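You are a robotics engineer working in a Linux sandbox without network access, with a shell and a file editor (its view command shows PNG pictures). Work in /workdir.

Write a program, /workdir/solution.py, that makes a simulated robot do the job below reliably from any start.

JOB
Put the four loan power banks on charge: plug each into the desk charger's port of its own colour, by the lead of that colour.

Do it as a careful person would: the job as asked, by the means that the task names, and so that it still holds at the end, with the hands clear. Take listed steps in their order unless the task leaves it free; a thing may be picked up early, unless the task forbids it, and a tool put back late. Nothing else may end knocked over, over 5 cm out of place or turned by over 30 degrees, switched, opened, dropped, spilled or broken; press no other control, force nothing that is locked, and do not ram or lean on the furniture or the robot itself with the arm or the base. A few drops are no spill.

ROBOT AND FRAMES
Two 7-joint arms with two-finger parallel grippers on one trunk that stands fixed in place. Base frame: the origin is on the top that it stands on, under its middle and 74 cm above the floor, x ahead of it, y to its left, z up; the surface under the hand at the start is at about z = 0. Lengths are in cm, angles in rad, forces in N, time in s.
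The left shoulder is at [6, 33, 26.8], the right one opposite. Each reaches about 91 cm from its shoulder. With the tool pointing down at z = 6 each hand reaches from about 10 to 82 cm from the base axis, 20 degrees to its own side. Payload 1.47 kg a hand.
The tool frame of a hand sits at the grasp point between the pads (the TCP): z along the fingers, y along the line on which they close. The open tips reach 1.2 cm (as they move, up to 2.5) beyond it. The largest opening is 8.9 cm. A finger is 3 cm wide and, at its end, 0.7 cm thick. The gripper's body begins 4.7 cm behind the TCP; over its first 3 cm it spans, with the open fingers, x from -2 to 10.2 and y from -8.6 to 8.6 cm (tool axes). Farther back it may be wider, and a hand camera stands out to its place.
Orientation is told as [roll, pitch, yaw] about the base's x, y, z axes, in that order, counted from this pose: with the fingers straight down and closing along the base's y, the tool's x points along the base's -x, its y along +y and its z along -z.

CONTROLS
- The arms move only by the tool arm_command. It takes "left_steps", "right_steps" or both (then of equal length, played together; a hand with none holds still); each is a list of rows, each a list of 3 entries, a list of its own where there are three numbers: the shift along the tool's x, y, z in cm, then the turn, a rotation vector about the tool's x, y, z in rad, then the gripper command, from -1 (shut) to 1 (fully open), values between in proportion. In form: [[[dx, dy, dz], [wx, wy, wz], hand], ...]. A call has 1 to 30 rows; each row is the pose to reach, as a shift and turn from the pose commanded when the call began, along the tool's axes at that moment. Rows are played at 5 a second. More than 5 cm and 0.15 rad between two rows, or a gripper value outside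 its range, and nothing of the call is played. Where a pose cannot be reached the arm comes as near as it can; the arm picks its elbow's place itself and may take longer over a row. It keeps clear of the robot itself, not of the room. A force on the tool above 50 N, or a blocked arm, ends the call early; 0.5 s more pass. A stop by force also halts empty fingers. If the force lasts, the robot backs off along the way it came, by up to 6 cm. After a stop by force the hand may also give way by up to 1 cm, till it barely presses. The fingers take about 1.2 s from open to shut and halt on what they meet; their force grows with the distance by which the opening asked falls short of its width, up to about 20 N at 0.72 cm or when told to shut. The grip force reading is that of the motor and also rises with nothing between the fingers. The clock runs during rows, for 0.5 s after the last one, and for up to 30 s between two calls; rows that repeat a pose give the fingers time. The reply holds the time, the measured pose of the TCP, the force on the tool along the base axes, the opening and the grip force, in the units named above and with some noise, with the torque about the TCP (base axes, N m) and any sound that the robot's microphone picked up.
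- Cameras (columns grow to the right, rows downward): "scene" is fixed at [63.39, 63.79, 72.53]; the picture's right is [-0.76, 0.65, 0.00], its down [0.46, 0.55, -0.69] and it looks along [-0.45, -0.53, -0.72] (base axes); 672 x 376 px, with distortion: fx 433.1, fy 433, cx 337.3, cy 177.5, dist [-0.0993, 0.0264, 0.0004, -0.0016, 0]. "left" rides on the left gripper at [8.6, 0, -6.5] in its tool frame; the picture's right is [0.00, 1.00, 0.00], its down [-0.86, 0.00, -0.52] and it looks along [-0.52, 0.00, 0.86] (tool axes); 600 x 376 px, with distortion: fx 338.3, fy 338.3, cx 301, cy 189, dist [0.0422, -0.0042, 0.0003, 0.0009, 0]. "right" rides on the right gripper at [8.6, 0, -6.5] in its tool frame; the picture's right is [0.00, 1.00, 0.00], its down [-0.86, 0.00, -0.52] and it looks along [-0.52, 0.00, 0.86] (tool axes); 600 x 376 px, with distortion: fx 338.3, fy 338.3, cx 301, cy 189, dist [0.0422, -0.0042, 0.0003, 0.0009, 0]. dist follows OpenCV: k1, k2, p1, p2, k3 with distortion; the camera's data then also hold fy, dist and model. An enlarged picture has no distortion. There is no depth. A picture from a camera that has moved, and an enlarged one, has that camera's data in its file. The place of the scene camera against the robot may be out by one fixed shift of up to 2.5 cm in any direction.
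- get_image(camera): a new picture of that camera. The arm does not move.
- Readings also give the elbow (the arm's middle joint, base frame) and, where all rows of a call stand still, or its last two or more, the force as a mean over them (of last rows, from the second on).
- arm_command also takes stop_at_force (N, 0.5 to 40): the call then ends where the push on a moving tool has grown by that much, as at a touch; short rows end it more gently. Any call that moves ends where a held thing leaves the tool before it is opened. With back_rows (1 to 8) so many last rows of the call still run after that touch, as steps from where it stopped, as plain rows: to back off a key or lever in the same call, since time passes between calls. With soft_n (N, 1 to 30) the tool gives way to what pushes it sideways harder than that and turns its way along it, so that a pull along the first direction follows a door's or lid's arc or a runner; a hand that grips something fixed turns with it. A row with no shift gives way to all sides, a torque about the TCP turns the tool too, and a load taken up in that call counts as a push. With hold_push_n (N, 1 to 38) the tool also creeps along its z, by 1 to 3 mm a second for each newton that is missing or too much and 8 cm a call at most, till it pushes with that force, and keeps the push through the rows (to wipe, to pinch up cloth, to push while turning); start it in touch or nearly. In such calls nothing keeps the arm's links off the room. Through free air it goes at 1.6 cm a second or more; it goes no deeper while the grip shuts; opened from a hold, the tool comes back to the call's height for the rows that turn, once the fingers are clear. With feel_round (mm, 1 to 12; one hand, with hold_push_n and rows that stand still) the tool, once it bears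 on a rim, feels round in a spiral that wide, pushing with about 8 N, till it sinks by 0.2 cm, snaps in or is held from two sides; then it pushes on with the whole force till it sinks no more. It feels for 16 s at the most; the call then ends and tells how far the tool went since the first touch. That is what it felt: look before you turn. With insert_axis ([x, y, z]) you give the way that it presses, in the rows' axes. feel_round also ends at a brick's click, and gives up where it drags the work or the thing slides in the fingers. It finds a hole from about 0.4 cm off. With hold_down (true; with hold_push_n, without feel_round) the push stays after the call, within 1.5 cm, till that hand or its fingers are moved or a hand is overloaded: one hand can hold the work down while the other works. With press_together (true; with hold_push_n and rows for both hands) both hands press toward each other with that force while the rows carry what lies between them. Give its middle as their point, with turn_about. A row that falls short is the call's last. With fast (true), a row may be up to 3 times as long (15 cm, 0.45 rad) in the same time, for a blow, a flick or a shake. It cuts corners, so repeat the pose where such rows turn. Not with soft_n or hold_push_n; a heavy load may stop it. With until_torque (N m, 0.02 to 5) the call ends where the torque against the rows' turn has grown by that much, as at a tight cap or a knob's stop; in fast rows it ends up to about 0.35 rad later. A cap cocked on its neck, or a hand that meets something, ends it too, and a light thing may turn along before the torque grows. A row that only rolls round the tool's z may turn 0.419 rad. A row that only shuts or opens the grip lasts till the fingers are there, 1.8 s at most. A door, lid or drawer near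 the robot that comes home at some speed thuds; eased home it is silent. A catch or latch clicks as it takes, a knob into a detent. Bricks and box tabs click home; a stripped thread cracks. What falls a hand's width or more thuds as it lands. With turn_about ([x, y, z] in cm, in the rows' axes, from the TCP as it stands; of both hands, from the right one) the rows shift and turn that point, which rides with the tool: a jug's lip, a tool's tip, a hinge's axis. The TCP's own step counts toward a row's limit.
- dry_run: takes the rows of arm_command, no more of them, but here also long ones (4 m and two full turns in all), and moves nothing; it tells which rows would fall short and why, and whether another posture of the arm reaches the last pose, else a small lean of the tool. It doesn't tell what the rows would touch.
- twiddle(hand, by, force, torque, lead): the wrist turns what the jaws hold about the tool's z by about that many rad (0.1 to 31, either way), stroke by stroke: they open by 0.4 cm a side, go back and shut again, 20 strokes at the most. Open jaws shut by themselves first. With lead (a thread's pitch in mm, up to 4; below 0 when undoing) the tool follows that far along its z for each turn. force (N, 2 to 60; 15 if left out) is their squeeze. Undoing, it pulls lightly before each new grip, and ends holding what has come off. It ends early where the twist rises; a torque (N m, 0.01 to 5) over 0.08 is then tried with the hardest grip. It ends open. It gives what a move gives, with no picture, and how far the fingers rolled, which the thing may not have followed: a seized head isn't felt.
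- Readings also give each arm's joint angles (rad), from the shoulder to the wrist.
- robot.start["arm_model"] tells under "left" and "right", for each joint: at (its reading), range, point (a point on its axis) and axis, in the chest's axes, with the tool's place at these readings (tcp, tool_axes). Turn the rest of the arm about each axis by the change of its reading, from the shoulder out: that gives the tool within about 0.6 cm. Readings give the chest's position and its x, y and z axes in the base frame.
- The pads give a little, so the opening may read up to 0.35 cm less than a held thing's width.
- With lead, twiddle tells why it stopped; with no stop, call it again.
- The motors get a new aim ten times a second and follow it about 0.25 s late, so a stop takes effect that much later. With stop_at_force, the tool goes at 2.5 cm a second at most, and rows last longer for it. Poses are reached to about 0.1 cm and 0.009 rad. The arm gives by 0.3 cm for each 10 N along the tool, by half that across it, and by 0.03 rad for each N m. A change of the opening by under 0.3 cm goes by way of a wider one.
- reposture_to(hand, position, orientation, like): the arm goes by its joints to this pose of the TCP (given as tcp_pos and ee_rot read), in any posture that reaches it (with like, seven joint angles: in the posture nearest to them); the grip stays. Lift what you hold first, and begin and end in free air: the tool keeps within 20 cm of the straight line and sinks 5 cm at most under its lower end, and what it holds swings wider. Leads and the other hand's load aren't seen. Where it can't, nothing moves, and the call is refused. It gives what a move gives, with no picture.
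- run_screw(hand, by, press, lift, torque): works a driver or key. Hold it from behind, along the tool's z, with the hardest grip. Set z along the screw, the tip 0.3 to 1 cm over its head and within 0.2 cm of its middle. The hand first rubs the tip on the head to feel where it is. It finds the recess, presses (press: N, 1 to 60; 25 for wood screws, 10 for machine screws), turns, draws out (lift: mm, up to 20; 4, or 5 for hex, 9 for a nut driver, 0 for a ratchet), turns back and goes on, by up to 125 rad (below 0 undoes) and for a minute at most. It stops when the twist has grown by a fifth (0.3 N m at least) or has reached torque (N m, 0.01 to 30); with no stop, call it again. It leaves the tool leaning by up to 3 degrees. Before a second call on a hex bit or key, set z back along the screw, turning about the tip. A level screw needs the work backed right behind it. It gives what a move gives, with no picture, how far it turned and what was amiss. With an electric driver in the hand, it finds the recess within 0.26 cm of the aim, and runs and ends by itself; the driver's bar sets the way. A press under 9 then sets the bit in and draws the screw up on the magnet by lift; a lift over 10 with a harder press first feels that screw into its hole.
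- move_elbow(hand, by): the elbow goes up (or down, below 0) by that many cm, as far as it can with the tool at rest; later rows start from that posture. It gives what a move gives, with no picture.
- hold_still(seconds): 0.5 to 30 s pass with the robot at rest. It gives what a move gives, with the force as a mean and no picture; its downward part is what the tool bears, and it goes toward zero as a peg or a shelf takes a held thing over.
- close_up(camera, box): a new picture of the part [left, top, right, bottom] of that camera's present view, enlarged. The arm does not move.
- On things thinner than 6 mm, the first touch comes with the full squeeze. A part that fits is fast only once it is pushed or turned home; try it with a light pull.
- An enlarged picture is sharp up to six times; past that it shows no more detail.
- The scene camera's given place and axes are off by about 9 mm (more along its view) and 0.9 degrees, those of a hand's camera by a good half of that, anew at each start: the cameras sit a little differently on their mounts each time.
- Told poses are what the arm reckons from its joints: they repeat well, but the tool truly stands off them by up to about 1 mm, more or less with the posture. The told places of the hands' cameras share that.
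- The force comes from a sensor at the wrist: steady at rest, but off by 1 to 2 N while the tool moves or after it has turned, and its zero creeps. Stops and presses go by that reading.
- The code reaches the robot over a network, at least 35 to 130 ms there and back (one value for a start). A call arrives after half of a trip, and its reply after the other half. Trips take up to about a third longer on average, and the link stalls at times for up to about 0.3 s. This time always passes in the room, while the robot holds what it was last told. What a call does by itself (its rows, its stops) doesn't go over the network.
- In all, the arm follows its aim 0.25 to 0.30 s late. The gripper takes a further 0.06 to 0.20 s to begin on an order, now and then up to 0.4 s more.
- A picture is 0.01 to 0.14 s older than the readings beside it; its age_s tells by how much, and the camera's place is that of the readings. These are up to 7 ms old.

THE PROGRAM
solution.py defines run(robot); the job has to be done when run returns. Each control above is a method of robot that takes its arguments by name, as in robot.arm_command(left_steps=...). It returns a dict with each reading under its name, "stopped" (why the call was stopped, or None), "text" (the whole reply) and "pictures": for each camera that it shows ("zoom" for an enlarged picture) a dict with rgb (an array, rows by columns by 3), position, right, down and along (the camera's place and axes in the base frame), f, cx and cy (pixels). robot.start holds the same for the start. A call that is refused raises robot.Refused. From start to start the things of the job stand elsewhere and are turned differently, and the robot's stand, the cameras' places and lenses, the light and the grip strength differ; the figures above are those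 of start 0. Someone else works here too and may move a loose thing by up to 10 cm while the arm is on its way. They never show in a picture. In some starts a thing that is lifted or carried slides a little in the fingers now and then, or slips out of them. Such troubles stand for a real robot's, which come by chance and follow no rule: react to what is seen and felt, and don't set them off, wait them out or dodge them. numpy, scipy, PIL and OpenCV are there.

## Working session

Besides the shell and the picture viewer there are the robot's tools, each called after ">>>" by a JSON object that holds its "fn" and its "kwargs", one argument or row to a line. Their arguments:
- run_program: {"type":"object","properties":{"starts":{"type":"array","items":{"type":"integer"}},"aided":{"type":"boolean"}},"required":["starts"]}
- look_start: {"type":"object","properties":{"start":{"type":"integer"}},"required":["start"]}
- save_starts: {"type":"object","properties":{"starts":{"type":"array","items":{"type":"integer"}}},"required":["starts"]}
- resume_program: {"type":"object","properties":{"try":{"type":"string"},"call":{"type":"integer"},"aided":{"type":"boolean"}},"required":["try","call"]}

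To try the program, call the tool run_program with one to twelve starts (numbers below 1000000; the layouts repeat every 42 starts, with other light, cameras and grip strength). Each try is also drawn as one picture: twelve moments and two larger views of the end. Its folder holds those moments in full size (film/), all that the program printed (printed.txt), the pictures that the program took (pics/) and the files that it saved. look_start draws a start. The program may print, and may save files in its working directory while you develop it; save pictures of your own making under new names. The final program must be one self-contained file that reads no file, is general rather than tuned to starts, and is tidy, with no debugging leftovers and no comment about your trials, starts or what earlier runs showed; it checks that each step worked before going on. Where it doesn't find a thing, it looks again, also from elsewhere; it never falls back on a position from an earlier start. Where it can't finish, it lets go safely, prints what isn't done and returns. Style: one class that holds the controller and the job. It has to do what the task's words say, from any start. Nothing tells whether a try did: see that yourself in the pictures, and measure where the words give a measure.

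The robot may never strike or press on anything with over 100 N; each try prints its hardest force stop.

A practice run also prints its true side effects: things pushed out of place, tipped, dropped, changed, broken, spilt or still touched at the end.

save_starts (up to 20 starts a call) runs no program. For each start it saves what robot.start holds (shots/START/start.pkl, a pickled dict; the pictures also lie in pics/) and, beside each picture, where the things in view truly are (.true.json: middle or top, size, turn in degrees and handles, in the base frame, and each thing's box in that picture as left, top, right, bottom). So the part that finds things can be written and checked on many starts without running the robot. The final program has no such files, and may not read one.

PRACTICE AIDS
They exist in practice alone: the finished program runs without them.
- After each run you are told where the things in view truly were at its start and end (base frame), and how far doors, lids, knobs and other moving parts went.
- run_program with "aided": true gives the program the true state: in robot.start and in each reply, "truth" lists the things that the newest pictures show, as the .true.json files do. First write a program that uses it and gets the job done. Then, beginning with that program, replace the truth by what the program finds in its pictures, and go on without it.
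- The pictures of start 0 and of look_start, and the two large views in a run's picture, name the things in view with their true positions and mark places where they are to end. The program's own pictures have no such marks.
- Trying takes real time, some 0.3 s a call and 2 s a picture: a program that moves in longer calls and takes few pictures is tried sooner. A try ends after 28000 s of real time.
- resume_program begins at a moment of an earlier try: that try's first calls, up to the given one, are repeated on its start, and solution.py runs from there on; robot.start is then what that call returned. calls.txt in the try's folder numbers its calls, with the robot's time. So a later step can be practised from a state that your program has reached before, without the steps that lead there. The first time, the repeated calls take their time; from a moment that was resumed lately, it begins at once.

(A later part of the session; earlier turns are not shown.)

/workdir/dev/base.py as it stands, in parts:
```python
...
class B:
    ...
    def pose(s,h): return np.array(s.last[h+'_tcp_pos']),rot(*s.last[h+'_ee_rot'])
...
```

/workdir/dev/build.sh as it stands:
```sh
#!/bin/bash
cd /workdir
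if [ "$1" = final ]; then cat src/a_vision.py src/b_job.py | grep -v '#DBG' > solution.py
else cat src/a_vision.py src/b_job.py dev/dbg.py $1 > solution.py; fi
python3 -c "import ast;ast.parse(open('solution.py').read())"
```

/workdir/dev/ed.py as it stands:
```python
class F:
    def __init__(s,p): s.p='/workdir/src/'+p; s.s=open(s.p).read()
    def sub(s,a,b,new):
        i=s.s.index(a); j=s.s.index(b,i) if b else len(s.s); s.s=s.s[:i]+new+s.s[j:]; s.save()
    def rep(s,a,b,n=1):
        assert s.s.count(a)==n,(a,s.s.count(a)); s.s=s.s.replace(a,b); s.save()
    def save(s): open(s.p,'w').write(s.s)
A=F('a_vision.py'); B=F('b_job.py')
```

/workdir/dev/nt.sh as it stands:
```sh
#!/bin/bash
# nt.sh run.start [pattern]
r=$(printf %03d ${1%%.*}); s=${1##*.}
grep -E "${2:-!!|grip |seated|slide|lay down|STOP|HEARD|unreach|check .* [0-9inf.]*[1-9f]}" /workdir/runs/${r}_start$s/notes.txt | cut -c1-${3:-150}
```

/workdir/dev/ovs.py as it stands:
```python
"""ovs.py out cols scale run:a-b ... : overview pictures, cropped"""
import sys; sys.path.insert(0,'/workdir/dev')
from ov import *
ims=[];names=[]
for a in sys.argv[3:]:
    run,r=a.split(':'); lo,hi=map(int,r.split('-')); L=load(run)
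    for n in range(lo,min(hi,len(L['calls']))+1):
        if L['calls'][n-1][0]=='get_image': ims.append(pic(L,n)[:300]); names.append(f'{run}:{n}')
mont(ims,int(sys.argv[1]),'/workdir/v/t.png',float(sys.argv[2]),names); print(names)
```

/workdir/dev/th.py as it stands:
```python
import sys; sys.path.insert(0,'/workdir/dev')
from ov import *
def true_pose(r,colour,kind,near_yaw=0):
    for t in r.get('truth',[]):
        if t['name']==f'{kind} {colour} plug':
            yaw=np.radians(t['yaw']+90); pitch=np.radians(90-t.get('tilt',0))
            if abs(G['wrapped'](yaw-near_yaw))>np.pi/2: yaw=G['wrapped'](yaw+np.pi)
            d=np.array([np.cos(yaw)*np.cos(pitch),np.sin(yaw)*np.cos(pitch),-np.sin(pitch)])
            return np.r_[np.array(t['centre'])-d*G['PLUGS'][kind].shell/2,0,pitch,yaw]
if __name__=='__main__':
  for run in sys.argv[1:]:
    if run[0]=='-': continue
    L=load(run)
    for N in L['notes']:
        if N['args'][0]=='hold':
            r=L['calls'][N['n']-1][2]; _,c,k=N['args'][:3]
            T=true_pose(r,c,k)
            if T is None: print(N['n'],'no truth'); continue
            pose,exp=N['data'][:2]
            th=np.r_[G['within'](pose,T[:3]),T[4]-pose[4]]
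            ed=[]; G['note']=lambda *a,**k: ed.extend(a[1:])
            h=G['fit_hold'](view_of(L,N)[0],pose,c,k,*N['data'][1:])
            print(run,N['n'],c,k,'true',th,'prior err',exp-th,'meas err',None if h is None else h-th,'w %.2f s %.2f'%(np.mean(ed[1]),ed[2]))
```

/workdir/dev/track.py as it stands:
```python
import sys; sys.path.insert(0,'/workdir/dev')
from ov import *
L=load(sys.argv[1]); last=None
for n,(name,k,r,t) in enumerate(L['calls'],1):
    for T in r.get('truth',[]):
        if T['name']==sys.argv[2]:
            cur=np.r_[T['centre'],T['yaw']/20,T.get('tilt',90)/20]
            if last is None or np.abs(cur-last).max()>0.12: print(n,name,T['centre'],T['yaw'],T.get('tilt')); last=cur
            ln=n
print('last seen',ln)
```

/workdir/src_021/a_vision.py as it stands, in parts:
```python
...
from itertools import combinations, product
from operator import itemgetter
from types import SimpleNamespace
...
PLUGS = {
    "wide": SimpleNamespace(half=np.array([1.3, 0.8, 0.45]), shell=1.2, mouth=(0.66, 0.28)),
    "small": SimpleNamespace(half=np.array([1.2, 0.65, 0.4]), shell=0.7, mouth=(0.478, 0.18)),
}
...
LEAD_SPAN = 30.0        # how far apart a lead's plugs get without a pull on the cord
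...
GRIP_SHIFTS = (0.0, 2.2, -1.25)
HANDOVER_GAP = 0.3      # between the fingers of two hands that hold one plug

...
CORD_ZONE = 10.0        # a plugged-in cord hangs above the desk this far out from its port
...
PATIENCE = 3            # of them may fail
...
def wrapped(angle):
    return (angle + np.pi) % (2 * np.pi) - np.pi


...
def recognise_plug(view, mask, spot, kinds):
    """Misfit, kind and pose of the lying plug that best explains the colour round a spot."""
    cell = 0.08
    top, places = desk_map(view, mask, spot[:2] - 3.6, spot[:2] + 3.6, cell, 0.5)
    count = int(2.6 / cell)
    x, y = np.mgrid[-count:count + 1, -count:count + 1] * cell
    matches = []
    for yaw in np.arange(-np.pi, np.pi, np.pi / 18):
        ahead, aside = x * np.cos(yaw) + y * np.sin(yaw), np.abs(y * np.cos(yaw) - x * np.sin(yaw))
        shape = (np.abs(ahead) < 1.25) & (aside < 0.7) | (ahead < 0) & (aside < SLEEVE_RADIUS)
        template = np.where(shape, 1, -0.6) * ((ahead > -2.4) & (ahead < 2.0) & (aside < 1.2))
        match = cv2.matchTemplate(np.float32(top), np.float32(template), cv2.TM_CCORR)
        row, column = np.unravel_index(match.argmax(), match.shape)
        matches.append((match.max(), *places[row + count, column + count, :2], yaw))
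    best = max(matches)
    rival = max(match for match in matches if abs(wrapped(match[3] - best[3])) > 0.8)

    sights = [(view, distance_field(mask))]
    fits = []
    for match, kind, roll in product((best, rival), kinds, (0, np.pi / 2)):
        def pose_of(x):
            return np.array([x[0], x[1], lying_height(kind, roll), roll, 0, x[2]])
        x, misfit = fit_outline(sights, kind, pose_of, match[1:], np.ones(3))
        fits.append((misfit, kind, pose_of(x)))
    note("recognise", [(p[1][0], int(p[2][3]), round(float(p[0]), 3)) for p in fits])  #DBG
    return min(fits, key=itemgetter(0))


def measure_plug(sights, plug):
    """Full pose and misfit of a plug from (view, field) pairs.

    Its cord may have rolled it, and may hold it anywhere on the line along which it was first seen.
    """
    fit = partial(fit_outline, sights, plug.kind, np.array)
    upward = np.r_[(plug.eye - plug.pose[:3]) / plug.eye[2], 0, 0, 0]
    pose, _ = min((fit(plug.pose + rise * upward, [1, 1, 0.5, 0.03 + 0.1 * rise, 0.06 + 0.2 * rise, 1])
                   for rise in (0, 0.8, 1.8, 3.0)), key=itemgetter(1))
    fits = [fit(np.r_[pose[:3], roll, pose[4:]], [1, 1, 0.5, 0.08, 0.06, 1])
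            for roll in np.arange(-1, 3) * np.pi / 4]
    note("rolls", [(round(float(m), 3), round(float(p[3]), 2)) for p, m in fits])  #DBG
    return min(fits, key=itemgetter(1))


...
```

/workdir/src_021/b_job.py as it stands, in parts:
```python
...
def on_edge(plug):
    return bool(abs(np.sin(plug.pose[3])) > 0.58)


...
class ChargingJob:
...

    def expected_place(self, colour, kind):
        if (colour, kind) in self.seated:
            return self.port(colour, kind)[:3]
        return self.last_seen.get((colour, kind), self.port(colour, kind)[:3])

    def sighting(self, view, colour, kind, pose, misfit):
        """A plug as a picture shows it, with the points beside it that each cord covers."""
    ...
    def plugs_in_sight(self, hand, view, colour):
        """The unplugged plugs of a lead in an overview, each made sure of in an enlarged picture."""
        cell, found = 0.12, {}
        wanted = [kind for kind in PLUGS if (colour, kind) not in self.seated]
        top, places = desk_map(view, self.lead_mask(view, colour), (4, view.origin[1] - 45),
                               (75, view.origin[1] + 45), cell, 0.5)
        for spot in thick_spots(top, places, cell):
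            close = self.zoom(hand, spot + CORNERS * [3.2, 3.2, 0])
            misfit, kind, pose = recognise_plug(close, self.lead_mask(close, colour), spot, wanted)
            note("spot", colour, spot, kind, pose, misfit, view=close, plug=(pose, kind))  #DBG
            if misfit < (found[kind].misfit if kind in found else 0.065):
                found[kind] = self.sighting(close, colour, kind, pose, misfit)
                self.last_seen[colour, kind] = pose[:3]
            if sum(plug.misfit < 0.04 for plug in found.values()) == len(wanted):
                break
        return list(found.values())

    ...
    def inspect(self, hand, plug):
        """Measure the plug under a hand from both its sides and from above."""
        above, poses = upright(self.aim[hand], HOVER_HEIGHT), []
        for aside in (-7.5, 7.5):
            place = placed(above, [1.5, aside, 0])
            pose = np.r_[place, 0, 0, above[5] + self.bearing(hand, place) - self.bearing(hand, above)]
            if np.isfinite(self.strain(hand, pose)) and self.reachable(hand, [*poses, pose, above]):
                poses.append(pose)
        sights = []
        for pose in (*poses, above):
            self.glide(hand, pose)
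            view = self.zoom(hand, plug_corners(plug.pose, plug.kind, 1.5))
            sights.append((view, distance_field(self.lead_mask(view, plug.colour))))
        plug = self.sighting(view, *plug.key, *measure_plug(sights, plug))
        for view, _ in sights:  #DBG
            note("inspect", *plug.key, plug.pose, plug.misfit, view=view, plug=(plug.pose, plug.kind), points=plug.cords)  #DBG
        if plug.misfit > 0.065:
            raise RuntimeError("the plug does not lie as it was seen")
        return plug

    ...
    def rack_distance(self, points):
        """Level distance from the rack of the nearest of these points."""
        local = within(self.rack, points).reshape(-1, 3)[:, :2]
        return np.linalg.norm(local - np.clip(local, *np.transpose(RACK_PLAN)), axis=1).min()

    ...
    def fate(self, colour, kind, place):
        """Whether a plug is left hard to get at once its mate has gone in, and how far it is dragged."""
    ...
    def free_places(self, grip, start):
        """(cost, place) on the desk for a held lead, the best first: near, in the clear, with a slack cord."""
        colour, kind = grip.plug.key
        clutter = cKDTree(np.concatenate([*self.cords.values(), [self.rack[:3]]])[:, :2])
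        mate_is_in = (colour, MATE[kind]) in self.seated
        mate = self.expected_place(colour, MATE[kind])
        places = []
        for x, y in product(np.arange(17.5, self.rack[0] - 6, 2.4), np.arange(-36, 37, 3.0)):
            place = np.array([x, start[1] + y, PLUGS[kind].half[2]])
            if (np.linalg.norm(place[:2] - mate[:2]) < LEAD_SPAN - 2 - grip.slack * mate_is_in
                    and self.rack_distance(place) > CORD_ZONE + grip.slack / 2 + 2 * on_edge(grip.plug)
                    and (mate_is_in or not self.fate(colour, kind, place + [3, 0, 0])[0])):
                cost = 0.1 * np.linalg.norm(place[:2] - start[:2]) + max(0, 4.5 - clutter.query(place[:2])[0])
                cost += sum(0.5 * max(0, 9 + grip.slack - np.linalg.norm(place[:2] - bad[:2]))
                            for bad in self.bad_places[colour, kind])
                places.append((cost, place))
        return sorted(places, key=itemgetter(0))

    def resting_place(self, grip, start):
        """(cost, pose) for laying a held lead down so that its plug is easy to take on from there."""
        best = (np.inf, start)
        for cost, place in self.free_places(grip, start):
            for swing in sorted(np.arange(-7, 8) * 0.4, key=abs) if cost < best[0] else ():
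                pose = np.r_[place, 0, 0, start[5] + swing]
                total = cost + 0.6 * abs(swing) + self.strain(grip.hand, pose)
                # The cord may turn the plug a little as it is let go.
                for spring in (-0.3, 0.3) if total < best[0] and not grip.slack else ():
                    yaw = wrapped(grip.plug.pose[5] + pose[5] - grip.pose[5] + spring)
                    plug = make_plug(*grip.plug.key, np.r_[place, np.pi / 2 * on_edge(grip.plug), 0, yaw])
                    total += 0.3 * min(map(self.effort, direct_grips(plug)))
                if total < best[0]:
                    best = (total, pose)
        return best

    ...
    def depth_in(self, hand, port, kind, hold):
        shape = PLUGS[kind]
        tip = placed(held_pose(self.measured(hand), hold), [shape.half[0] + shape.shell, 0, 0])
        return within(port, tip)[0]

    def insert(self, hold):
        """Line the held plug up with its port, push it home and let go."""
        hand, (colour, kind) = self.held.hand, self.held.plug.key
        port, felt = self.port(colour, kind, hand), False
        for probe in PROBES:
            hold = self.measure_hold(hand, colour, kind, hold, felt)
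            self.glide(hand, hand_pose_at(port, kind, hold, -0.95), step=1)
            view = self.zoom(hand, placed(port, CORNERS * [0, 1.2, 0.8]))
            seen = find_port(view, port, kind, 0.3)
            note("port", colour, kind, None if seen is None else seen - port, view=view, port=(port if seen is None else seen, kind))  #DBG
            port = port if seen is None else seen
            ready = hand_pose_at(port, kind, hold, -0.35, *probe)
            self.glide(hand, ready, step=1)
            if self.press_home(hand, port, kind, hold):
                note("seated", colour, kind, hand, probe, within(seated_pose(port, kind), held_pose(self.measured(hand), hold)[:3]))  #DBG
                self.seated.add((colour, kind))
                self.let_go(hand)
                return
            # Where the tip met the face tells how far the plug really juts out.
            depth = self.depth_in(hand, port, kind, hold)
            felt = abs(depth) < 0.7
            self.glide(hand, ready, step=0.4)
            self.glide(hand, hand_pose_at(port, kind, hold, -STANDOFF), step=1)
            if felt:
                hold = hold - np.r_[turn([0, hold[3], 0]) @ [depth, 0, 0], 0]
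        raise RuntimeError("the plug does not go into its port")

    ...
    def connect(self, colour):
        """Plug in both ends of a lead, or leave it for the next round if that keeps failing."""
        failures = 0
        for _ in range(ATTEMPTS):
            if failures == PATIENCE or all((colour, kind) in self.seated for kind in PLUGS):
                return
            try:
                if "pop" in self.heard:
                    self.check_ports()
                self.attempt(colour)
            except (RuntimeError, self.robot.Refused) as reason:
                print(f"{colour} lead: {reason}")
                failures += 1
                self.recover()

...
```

```bash
cd /workdir && dev/nt.sh 21.24 'lay down|inspect green' | uniq | head -12; python3 dev/track.py 21.24 "small green plug" | awk '$1>180 && $1<275';  python3 dev/track.py 21.24 "wide green plug" | awk '$1>180 && $1<295'; python3 dev/ovs.py 3 0.7 21.24:160-290; for f in runs/0{15,16,17,18,19,20,21}_*/notes.txt; do grep -E 'press' $f | awk -v f=$f '{ if (prev) {print f, prev, "->", $0; prev=""} if ($0 !~ /snap/) prev=$0 }'; done | cut -c1-150
```

```text
[180 204s] inspect green small [ 31.373 -45.377   0.248  -0.049   0.006   0.618] 0.017
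[188 219s] lay down 2.016 [ 31.9   -51.87    0.4     0.      0.     -6.865] [0. 0. 0. 0. 0. 0.]
[207 249s] inspect green small [ 32.861 -52.15    0.236  -0.065   0.007  -0.102] 0.018
[215 264s] lay down 1.609 [ 29.5   -46.064   0.4     0.      0.     -6.785] [0. 0. 0. 0. 0. 0.]
[234 294s] inspect green small [ 29.866 -45.385   0.239   0.023   0.003   0.171] 0.017
[242 308s] lay down 1.747 [ 27.1   -51.53    0.4     0.      0.     -6.912] [0. 0. 0. 0. 0. 0.]
[261 334s] inspect green small [ 28.057 -52.033   0.264  -0.163   0.003  -0.379] 0.019
[286 367s] inspect green wide [ 27.46  -37.078   0.358  -0.042   0.004  -1.033] 0.013
[324 422s] lay down 1.19 [31.9   39.754  0.4    0.     0.     0.633] [0. 0. 0. 0. 0. 0.]
[387 513s] lay down 0.871 [ 29.5   -14.454   0.4     0.      0.      0.001] [ 0.  0.  0.  0.  0. -0.]
187 arm_command [31.6, -45.2, 6.6] -55.0 90
188 arm_command [32.9, -52.5, 6.5] -123.0 90
189 arm_command [32.8, -52.4, 1.6] -123.0 90
190 arm_command [32.8, -52.5, 0.4] -123.0 90
191 arm_command [33.2, -52.3, 0.4] -102.0 90
192 arm_command [33.0, -52.2, 0.4] -96.0 90
214 arm_command [33.0, -52.1, 6.6] -96.0 90
215 arm_command [30.4, -46.5, 6.5] -119.0 90
216 arm_command [30.4, -46.5, 1.6] -119.0 90
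217 arm_command [30.3, -46.4, 0.4] -119.0 90
218 arm_command [30.7, -46.3, 0.4] -97.0 90
219 arm_command [30.0, -45.4, 0.4] -80.0 90
241 arm_command [30.1, -45.3, 6.6] -80.0 90
242 arm_command [27.9, -52.1, 6.6] -126.0 90
243 arm_command [27.9, -52.0, 1.6] -126.0 90
244 arm_command [28.0, -52.1, 0.4] -126.0 90
245 arm_command [28.2, -52.1, 0.4] -111.0 90
268 arm_command [38.6, -23.5, 4.3] -90.0 90
270 arm_command [39.9, -23.5, 4.3] -90.0 91
272 arm_command [40.5, -23.5, 4.3] -90.0 91
273 arm_command [41.6, -23.5, 4.2] -90.0 90
215 arm_command [28.0, -40.2, 0.5] -71.0 90
268 arm_command [27.3, -38.2, 0.5] -137.0 90
270 arm_command [27.4, -38.0, 0.5] -141.0 90
273 arm_command [27.6, -37.6, 0.5] -149.0 90
293 arm_command [38.3, -1.8, 4.3] -90.0 91
['21.24:168', '21.24:195', '21.24:222', '21.24:249', '21.24:278']
runs/016_start1/notes.txt [252 342s] press 18 0.973  [2.4, -1.6, -3.1] -> [253 345s] press 26 1.28 snap [-0.5, -0.6, -3.1]
runs/016_start11/notes.txt [86 110s] press 18 0.777  [0.6, -0.3, -0.2] -> [87 113s] press 26 1.165 snap [-0.8, 0.1, 0.1]
runs/016_start11/notes.txt [133 181s] press 18 0.841  [0.0, 0.6, -1.5] -> [134 185s] press 26 1.274 snap [-1.5, -0.3, -1.2]
runs/016_start28/notes.txt [69 67s] press 18 0.979  [2.9, 0.3, -1.6] -> [70 70s] press 26 1.273 snap [0.9, 0.0, -3.5]
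runs/016_start28/notes.txt [203 265s] press 18 0.997  [3.3, 1.8, -3.3] -> [204 268s] press 26 1.212 snap [-1.1, -0.4, -0.8]
runs/016_start3/notes.txt [328 398s] press 18 0.537  [-1.6, 0.3, -0.1] -> [329 401s] press 26 0.685  [-0.9, 0.2, 0.0]
runs/016_start3/notes.txt [329 401s] press 26 0.685  [-0.9, 0.2, 0.0] -> [485 627s] press 18 0.932 snap [1.6, 0.9, -4.3]
runs/017_start1/notes.txt [283 409s] press 18 1.097  [2.7, -0.8, -1.3] -> [284 413s] press 26 1.329 snap [-0.2, -0.1, -0.9]
runs/017_start28/notes.txt [114 131s] press 18 0.904  [-0.9, 0.2, -0.9] -> [115 135s] press 26 1.347 snap [-1.5, -0.6, -0.8]
runs/017_start29/notes.txt [429 598s] press 18 0.498 pop [-2.0, 0.1, -0.4] -> [430 602s] press 26 1.037 pop [-25.8, 0.4, 2.7]
runs/017_start29/notes.txt [430 602s] press 26 1.037 pop [-25.8, 0.4, 2.7] -> [437 612s] press 18 0.795 popsnap [-1.3, 0.0, 0.3]
runs/017_start3/notes.txt [91 104s] press 18 0.162  [-1.1, 0.4, -2.0] -> [98 112s] press 18 0.655 snap [-0.8, -0.3, 0.0]
runs/017_start4/notes.txt [137 169s] press 18 0.499  [3.2, 0.1, -2.0] -> [138 173s] press 26 0.819 snap [-1.1, -1.1, -0.4]
runs/017_start4/notes.txt [339 487s] press 18 0.082 thud [-1.1, 0.1, -0.4] -> [346 496s] press 18 0.605 thudsnap [3.6, -3.3, -1.9]
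runs/019_start22/notes.txt [756 1011s] press 18 0.867  [1.7, -0.9, -3.2] -> [757 1014s] press 26 1.307 snap [-0.4, 0.8, -0.9]
runs/019_start33/notes.txt [195 225s] press 18 0.755  [0.3, 0.3, -2.1] -> [196 229s] press 26 1.214 snap [0.0, 0.3, -3.7]
runs/019_start33/notes.txt [280 344s] press 18 0.752  [-1.2, -0.4, -0.3] -> [281 347s] press 26 1.164 snap [-0.8, 0.6, -0.6]
runs/019_start4/notes.txt [157 184s] press 18 0.169  [-2.4, -0.4, 0.9] -> [164 193s] press 18 0.656 snap [-0.7, -1.0, -0.3]
runs/020_start12/notes.txt [104 135s] press 18 0.251  [-2.2, 0.3, 0.5] -> [105 138s] press 26 1.026 snap [-0.8, 0.1, -1.1]
runs/021_start10/notes.txt [75 75s] press 18 0.168  [-2.8, 0.5, 1.1] -> [82 84s] press 18 0.66 snap [-1.0, 0.3, 0.4]
runs/021_start10/notes.txt [141 159s] press 18 0.393  [2.8, 0.4, -1.4] -> [142 162s] press 26 0.719 snap [-0.6, -1.1, -0.5]
runs/021_start10/notes.txt [225 278s] press 18 0.902  [2.8, 0.4, -1.5] -> [226 281s] press 26 1.195 snap [-0.7, -1.3, 0.3]
runs/021_start10/notes.txt [283 349s] press 18 0.914  [2.3, 1.0, -1.6] -> [284 352s] press 26 1.192 snap [-0.5, -0.7, -1.2]
runs/021_start14/notes.txt [162 189s] press 18 1.142  [2.7, 0.2, -1.6] -> [163 193s] press 26 1.406 snap [-1.6, -0.5, 0.2]
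runs/021_start15/notes.txt [273 323s] press 18 0.835  [-1.0, 0.6, -0.5] -> [274 326s] press 26 1.261 snap [-0.3, 0.0, -0.7]
runs/021_start24/notes.txt [356 468s] press 18 0.145  [-1.9, -0.6, -0.7] -> [363 477s] press 18 1.074 snap [4.0, -1.5, -2.7]
runs/021_start31/notes.txt [192 210s] press 18 0.893  [0.8, 0.9, -2.4] -> [193 213s] press 26 1.313 snap [0.0, 0.9, -3.2]
runs/021_start39/notes.txt [296 375s] press 18 0.673  [1.2, -0.3, -0.8] -> [297 379s] press 26 0.899 snap [-1.2, 0.6, 0.2]
runs/021_start4/notes.txt [305 397s] press 18 1.084  [2.6, -2.1, -3.5] -> [306 401s] press 26 1.276 snap [-0.7, 0.2, -0.2]
runs/021_start4/notes.txt [334 437s] press 18 0.633  [1.6, 0.2, -1.1] -> [335 440s] press 26 0.631  [-1.2, 0.8, -0.4]
runs/021_start4/notes.txt [335 440s] press 26 0.631  [-1.2, 0.8, -0.4] -> [444 586s] press 18 1.251 popsnap [-0.3, 0.1, 0.2]
runs/021_start5/notes.txt [190 235s] press 18 0.953  [0.2, 0.3, -2.2] -> [191 238s] press 26 1.385 snap [-0.7, -0.4, -2.9]
runs/021_start5/notes.txt [249 306s] press 18 0.841  [0.1, 0.6, -2.2] -> [250 309s] press 26 1.269 snap [-0.5, -0.1, -2.8]
```

View /workdir/v/t.png

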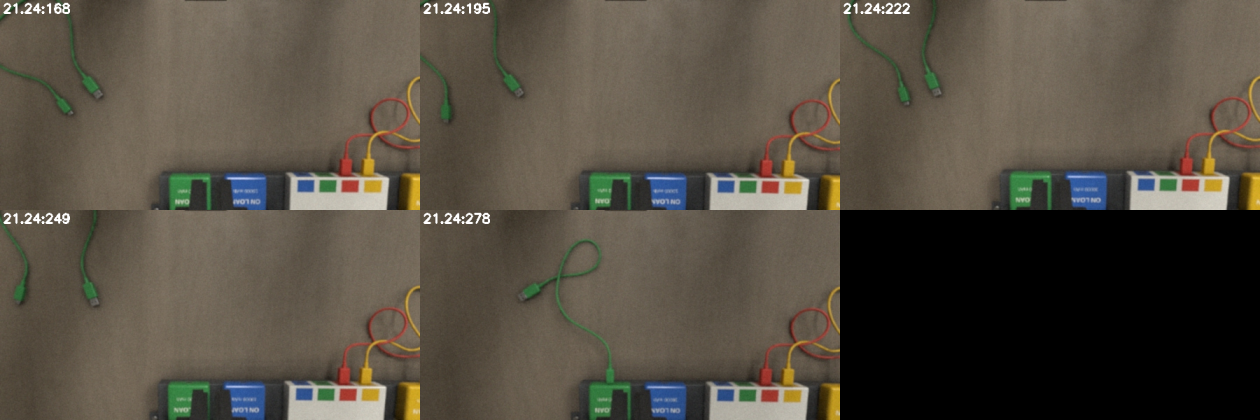

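```bash
cd /workdir && dev/nt.sh 21.35 'recognise|spot|rolls|lay down' 200 | awk -F'[][ ]' '$2>262 && $2<345' | uniq; python3 dev/track.py 21.35 "small blue plug" | awk '$1>262 && $1<345';python3 dev/track.py 21.35 "wide blue plug" | awk '$1<345'; python3 dev/ov.py 21.35 '^(27[4-9]|28[0-7]) (spot|inspect)' v/t.png 3 0.6
```

```text
[268 323s] lay down 1.443 [29.5   26.909  0.4    0.     0.     0.192] [0. 0. 0. 0. 0. 0.]
[276 335s] recognise [('w', 0, 0.034), ('w', 1, 0.075), ('s', 0, 0.061), ('s', 1, 0.066), ('w', 0, 0.072), ('w', 1, 0.107), ('s', 0, 0.091), ('s', 1, 0.106)]
[276 335s] spot blue [38.92  32.849  0.5  ] wide [39.126 32.941  0.45   0.     0.     0.202] 0.034
[277 335s] recognise [('w', 0, 0.086), ('w', 1, 0.029), ('s', 0, 0.046), ('s', 1, 0.047), ('w', 0, 0.109), ('w', 1, 0.072), ('s', 0, 0.099), ('s', 1, 0.096)]
[277 335s] spot blue [30.28  27.089  0.5  ] wide [30.232 27.006  0.8    1.571  0.     0.229] 0.029
[287 345s] rolls [(0.083, -0.75), (0.085, 0.64), (0.086, 0.68), (0.075, 1.46)]
[292 352s] recognise [('w', 0, 0.032), ('w', 1, 0.068), ('s', 0, 0.062), ('s', 1, 0.065), ('w', 0, 0.07), ('w', 1, 0.105), ('s', 0, 0.094), ('s', 1, 0.104)]
[292 352s] spot blue [39.16  32.962  0.5  ] wide [39.113 32.933  0.45   0.     0.     0.199] 0.032
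[293 352s] recognise [('w', 0, 0.086), ('w', 1, 0.029), ('s', 0, 0.047), ('s', 1, 0.047), ('w', 0, 0.107), ('w', 1, 0.072), ('s', 0, 0.095), ('s', 1, 0.096)]
[293 352s] spot blue [30.04  26.962  0.5  ] wide [30.207 26.994  0.8    1.571  0.     0.226] 0.029
[303 361s] rolls [(0.082, -0.74), (0.086, 0.64), (0.087, 0.69), (0.074, 1.45)]
[308 368s] recognise [('w', 0, 0.032), ('w', 1, 0.07), ('s', 0, 0.06), ('s', 1, 0.068), ('w', 0, 0.07), ('w', 1, 0.094), ('s', 0, 0.092), ('s', 1, 0.107)]
[308 368s] spot blue [39.04  32.931  0.5  ] wide [39.088 32.971  0.45   0.     0.     0.199] 0.032
[309 368s] recognise [('w', 0, 0.087), ('w', 1, 0.029), ('s', 0, 0.045), ('s', 1, 0.047), ('w', 0, 0.113), ('w', 1, 0.071), ('s', 0, 0.096), ('s', 1, 0.1)]
[309 368s] spot blue [30.4   27.171  0.5  ] wide [30.182 27.026  0.8    1.571  0.     0.226] 0.029
[319 376s] rolls [(0.07, -0.95), (0.066, -0.43), (0.069, 0.85), (0.057, 1.62)]
[327 392s] lay down 1.103 [27.1   18.453  0.45   0.     0.     0.224] [ 0.  0.  0.  0.  0. -0.]
[335 404s] recognise [('w', 0, 0.043), ('w', 1, 0.075), ('s', 0, 0.066), ('s', 1, 0.083), ('w', 0, 0.081), ('w', 1, 0.107), ('s', 0, 0.091), ('s', 1, 0.104)]
[335 404s] spot blue [38.92  32.841  0.5  ] wide [38.999 32.886  0.45   0.     0.     0.273] 0.043
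[336 404s] recognise [('w', 0, 0.081), ('w', 1, 0.072), ('s', 0, 0.025), ('s', 1, 0.073), ('w', 0, 0.109), ('w', 1, 0.089), ('s', 0, 0.072), ('s', 1, 0.084)]
[336 404s] spot blue [26.56  18.201  0.5  ] small [26.678 18.219  0.4    0.     0.    -0.314] 0.025
267 arm_command [40.7, 27.1, 6.6] -79.0 90
268 arm_command [30.6, 27.1, 6.5] -79.0 90
269 arm_command [30.6, 27.1, 1.6] -79.0 91
270 arm_command [30.6, 27.1, 0.4] -79.0 91
325 arm_command [30.6, 27.3, 0.4] -77.0 90
326 arm_command [30.6, 27.2, 6.6] -77.0 90
327 arm_command [25.9, 18.3, 6.6] -77.0 90
328 arm_command [26.0, 18.2, 1.6] -77.0 90
329 arm_command [26.0, 18.2, 0.4] -77.0 90
330 arm_command [26.7, 18.3, 0.4] -100.0 89
331 arm_command [27.0, 18.0, 0.4] -108.0 90
1 reposture_to [39.8, 33.0, 0.5] -79.0 90
327 arm_command [39.7, 33.0, 0.5] -76.0 90
5
```

View /workdir/v/t.png

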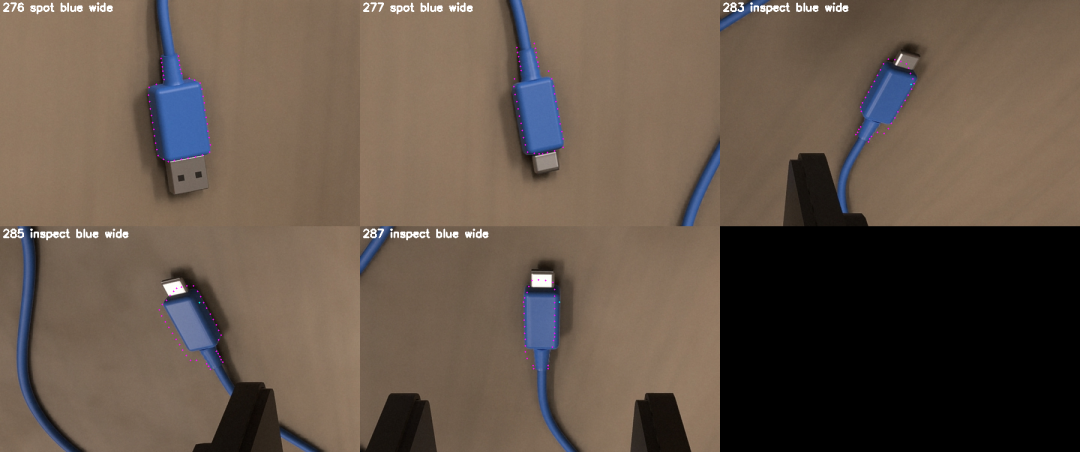

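```bash
cd /workdir && PYTHONPATH=dev python3 - <<'E'
from ed import *
# kind correction
A.rep('''    return min(fits, key=itemgetter(0))


def measure_plug(sights, plug):
    """Full pose and misfit of a plug from (view, field) pairs.
''','''    # A plug seldom stands on its edge, so that has to fit clearly better.
    return min(fits, key=lambda fit: fit[0] + 0.01 * fit[2][3])


def measure_plug(sights, plug, kind):
    """Full pose and misfit of a plug, taken to be of a kind, from (view, field) pairs.
''')
A.rep("fit = partial(fit_outline, sights, plug.kind, np.array)","fit = partial(fit_outline, sights, kind, np.array)")
B.rep('''        plug = self.sighting(view, *plug.key, *measure_plug(sights, plug))
''','''        plug = min((self.sighting(view, plug.colour, kind, *measure_plug(sights, plug, kind))
                    for kind in self.unplugged(plug.colour)), key=attrgetter("misfit"))
''')
A.rep("from operator import itemgetter","from operator import attrgetter, itemgetter")
B.rep('''        wanted = [kind for kind in PLUGS if (colour, kind) not in self.seated]
''','''        wanted = self.unplugged(colour)
''')
B.rep('''    def expected_place(self, colour, kind):''','''    def unplugged(self, colour):
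        return [kind for kind in PLUGS if (colour, kind) not in self.seated]

    def expected_place(self, colour, kind):''')
B.rep("if failures == PATIENCE or all((colour, kind) in self.seated for kind in PLUGS):","if failures == PATIENCE or not self.unplugged(colour):")
# spring back
B.rep('''                # The cord may turn the plug a little as it is let go.
                for spring in (-0.3, 0.3) if total < best[0] and not grip.slack else ():
                    yaw = wrapped(grip.plug.pose[5] + pose[5] - grip.pose[5] + spring)
''','''                # As the plug is let go, its cord turns it back some way.
                for spring in (-0.35, 0.35) if total < best[0] and not grip.slack else ():
                    yaw = wrapped(grip.plug.pose[5] + pose[5] - grip.pose[5] - 0.35 * swing + spring)
''')
B.sub('''            if (np.linalg.norm(place[:2] - mate[:2]) < LEAD_SPAN''','''                cost += sum(0.5''','''            room = self.rack_distance(place) - CORD_ZONE - grip.slack / 2 - 2 * on_edge(grip.plug)
            if (room > 0 and np.linalg.norm(place[:2] - mate[:2]) < LEAD_SPAN - 2 - grip.slack * mate_is_in
                    and (mate_is_in or not self.fate(colour, kind, place + [3, 0, 0])[0])):
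                cost = 0.1 * np.linalg.norm(place[:2] - start[:2]) + 0.25 * max(0, 3 - room)
                cost += max(0, 4.5 - clutter.query(place[:2])[0])
''')
# felt
B.rep('''            depth = self.depth_in(hand, port, kind, hold)
            felt = abs(depth) < 0.7
''','''            depth = self.depth_in(hand, port, kind, hold) - PAD_GIVE
            felt = -0.8 < depth < 0.35
''')
A.rep('''HANDOVER_GAP = 0.3 ''','''PAD_GIVE = 0.1          # by which a held plug gives way when its tip meets something
HANDOVER_GAP = 0.3 ''')
E
dev/build.sh; cat dev/ti.py | head -30
```

```text
import sys,glob; sys.path.insert(0,'/workdir/dev')
from th import *
for run in sys.argv[1:]:
    L=load(run); last=None; E=[]
    for N in L['notes']:
        if N['args'][0]=='inspect' and N['plug'][0] is not last:
            last=p=N['plug'][0]; T=true_pose(L['calls'][N['n']-1][2],*N['args'][1:3],p[5])
            if T is None: continue
            E.append(np.r_[G['within'](T,p[:3]),p[3],p[4]-T[4],G['wrapped'](p[5]-T[5]),N['args'][4]])
    E=np.array(E); print(run,len(E),'med',np.median(E,0).round(3),'mad',(1.48*np.median(abs(E-np.median(E,0)),0)).round(3))
```

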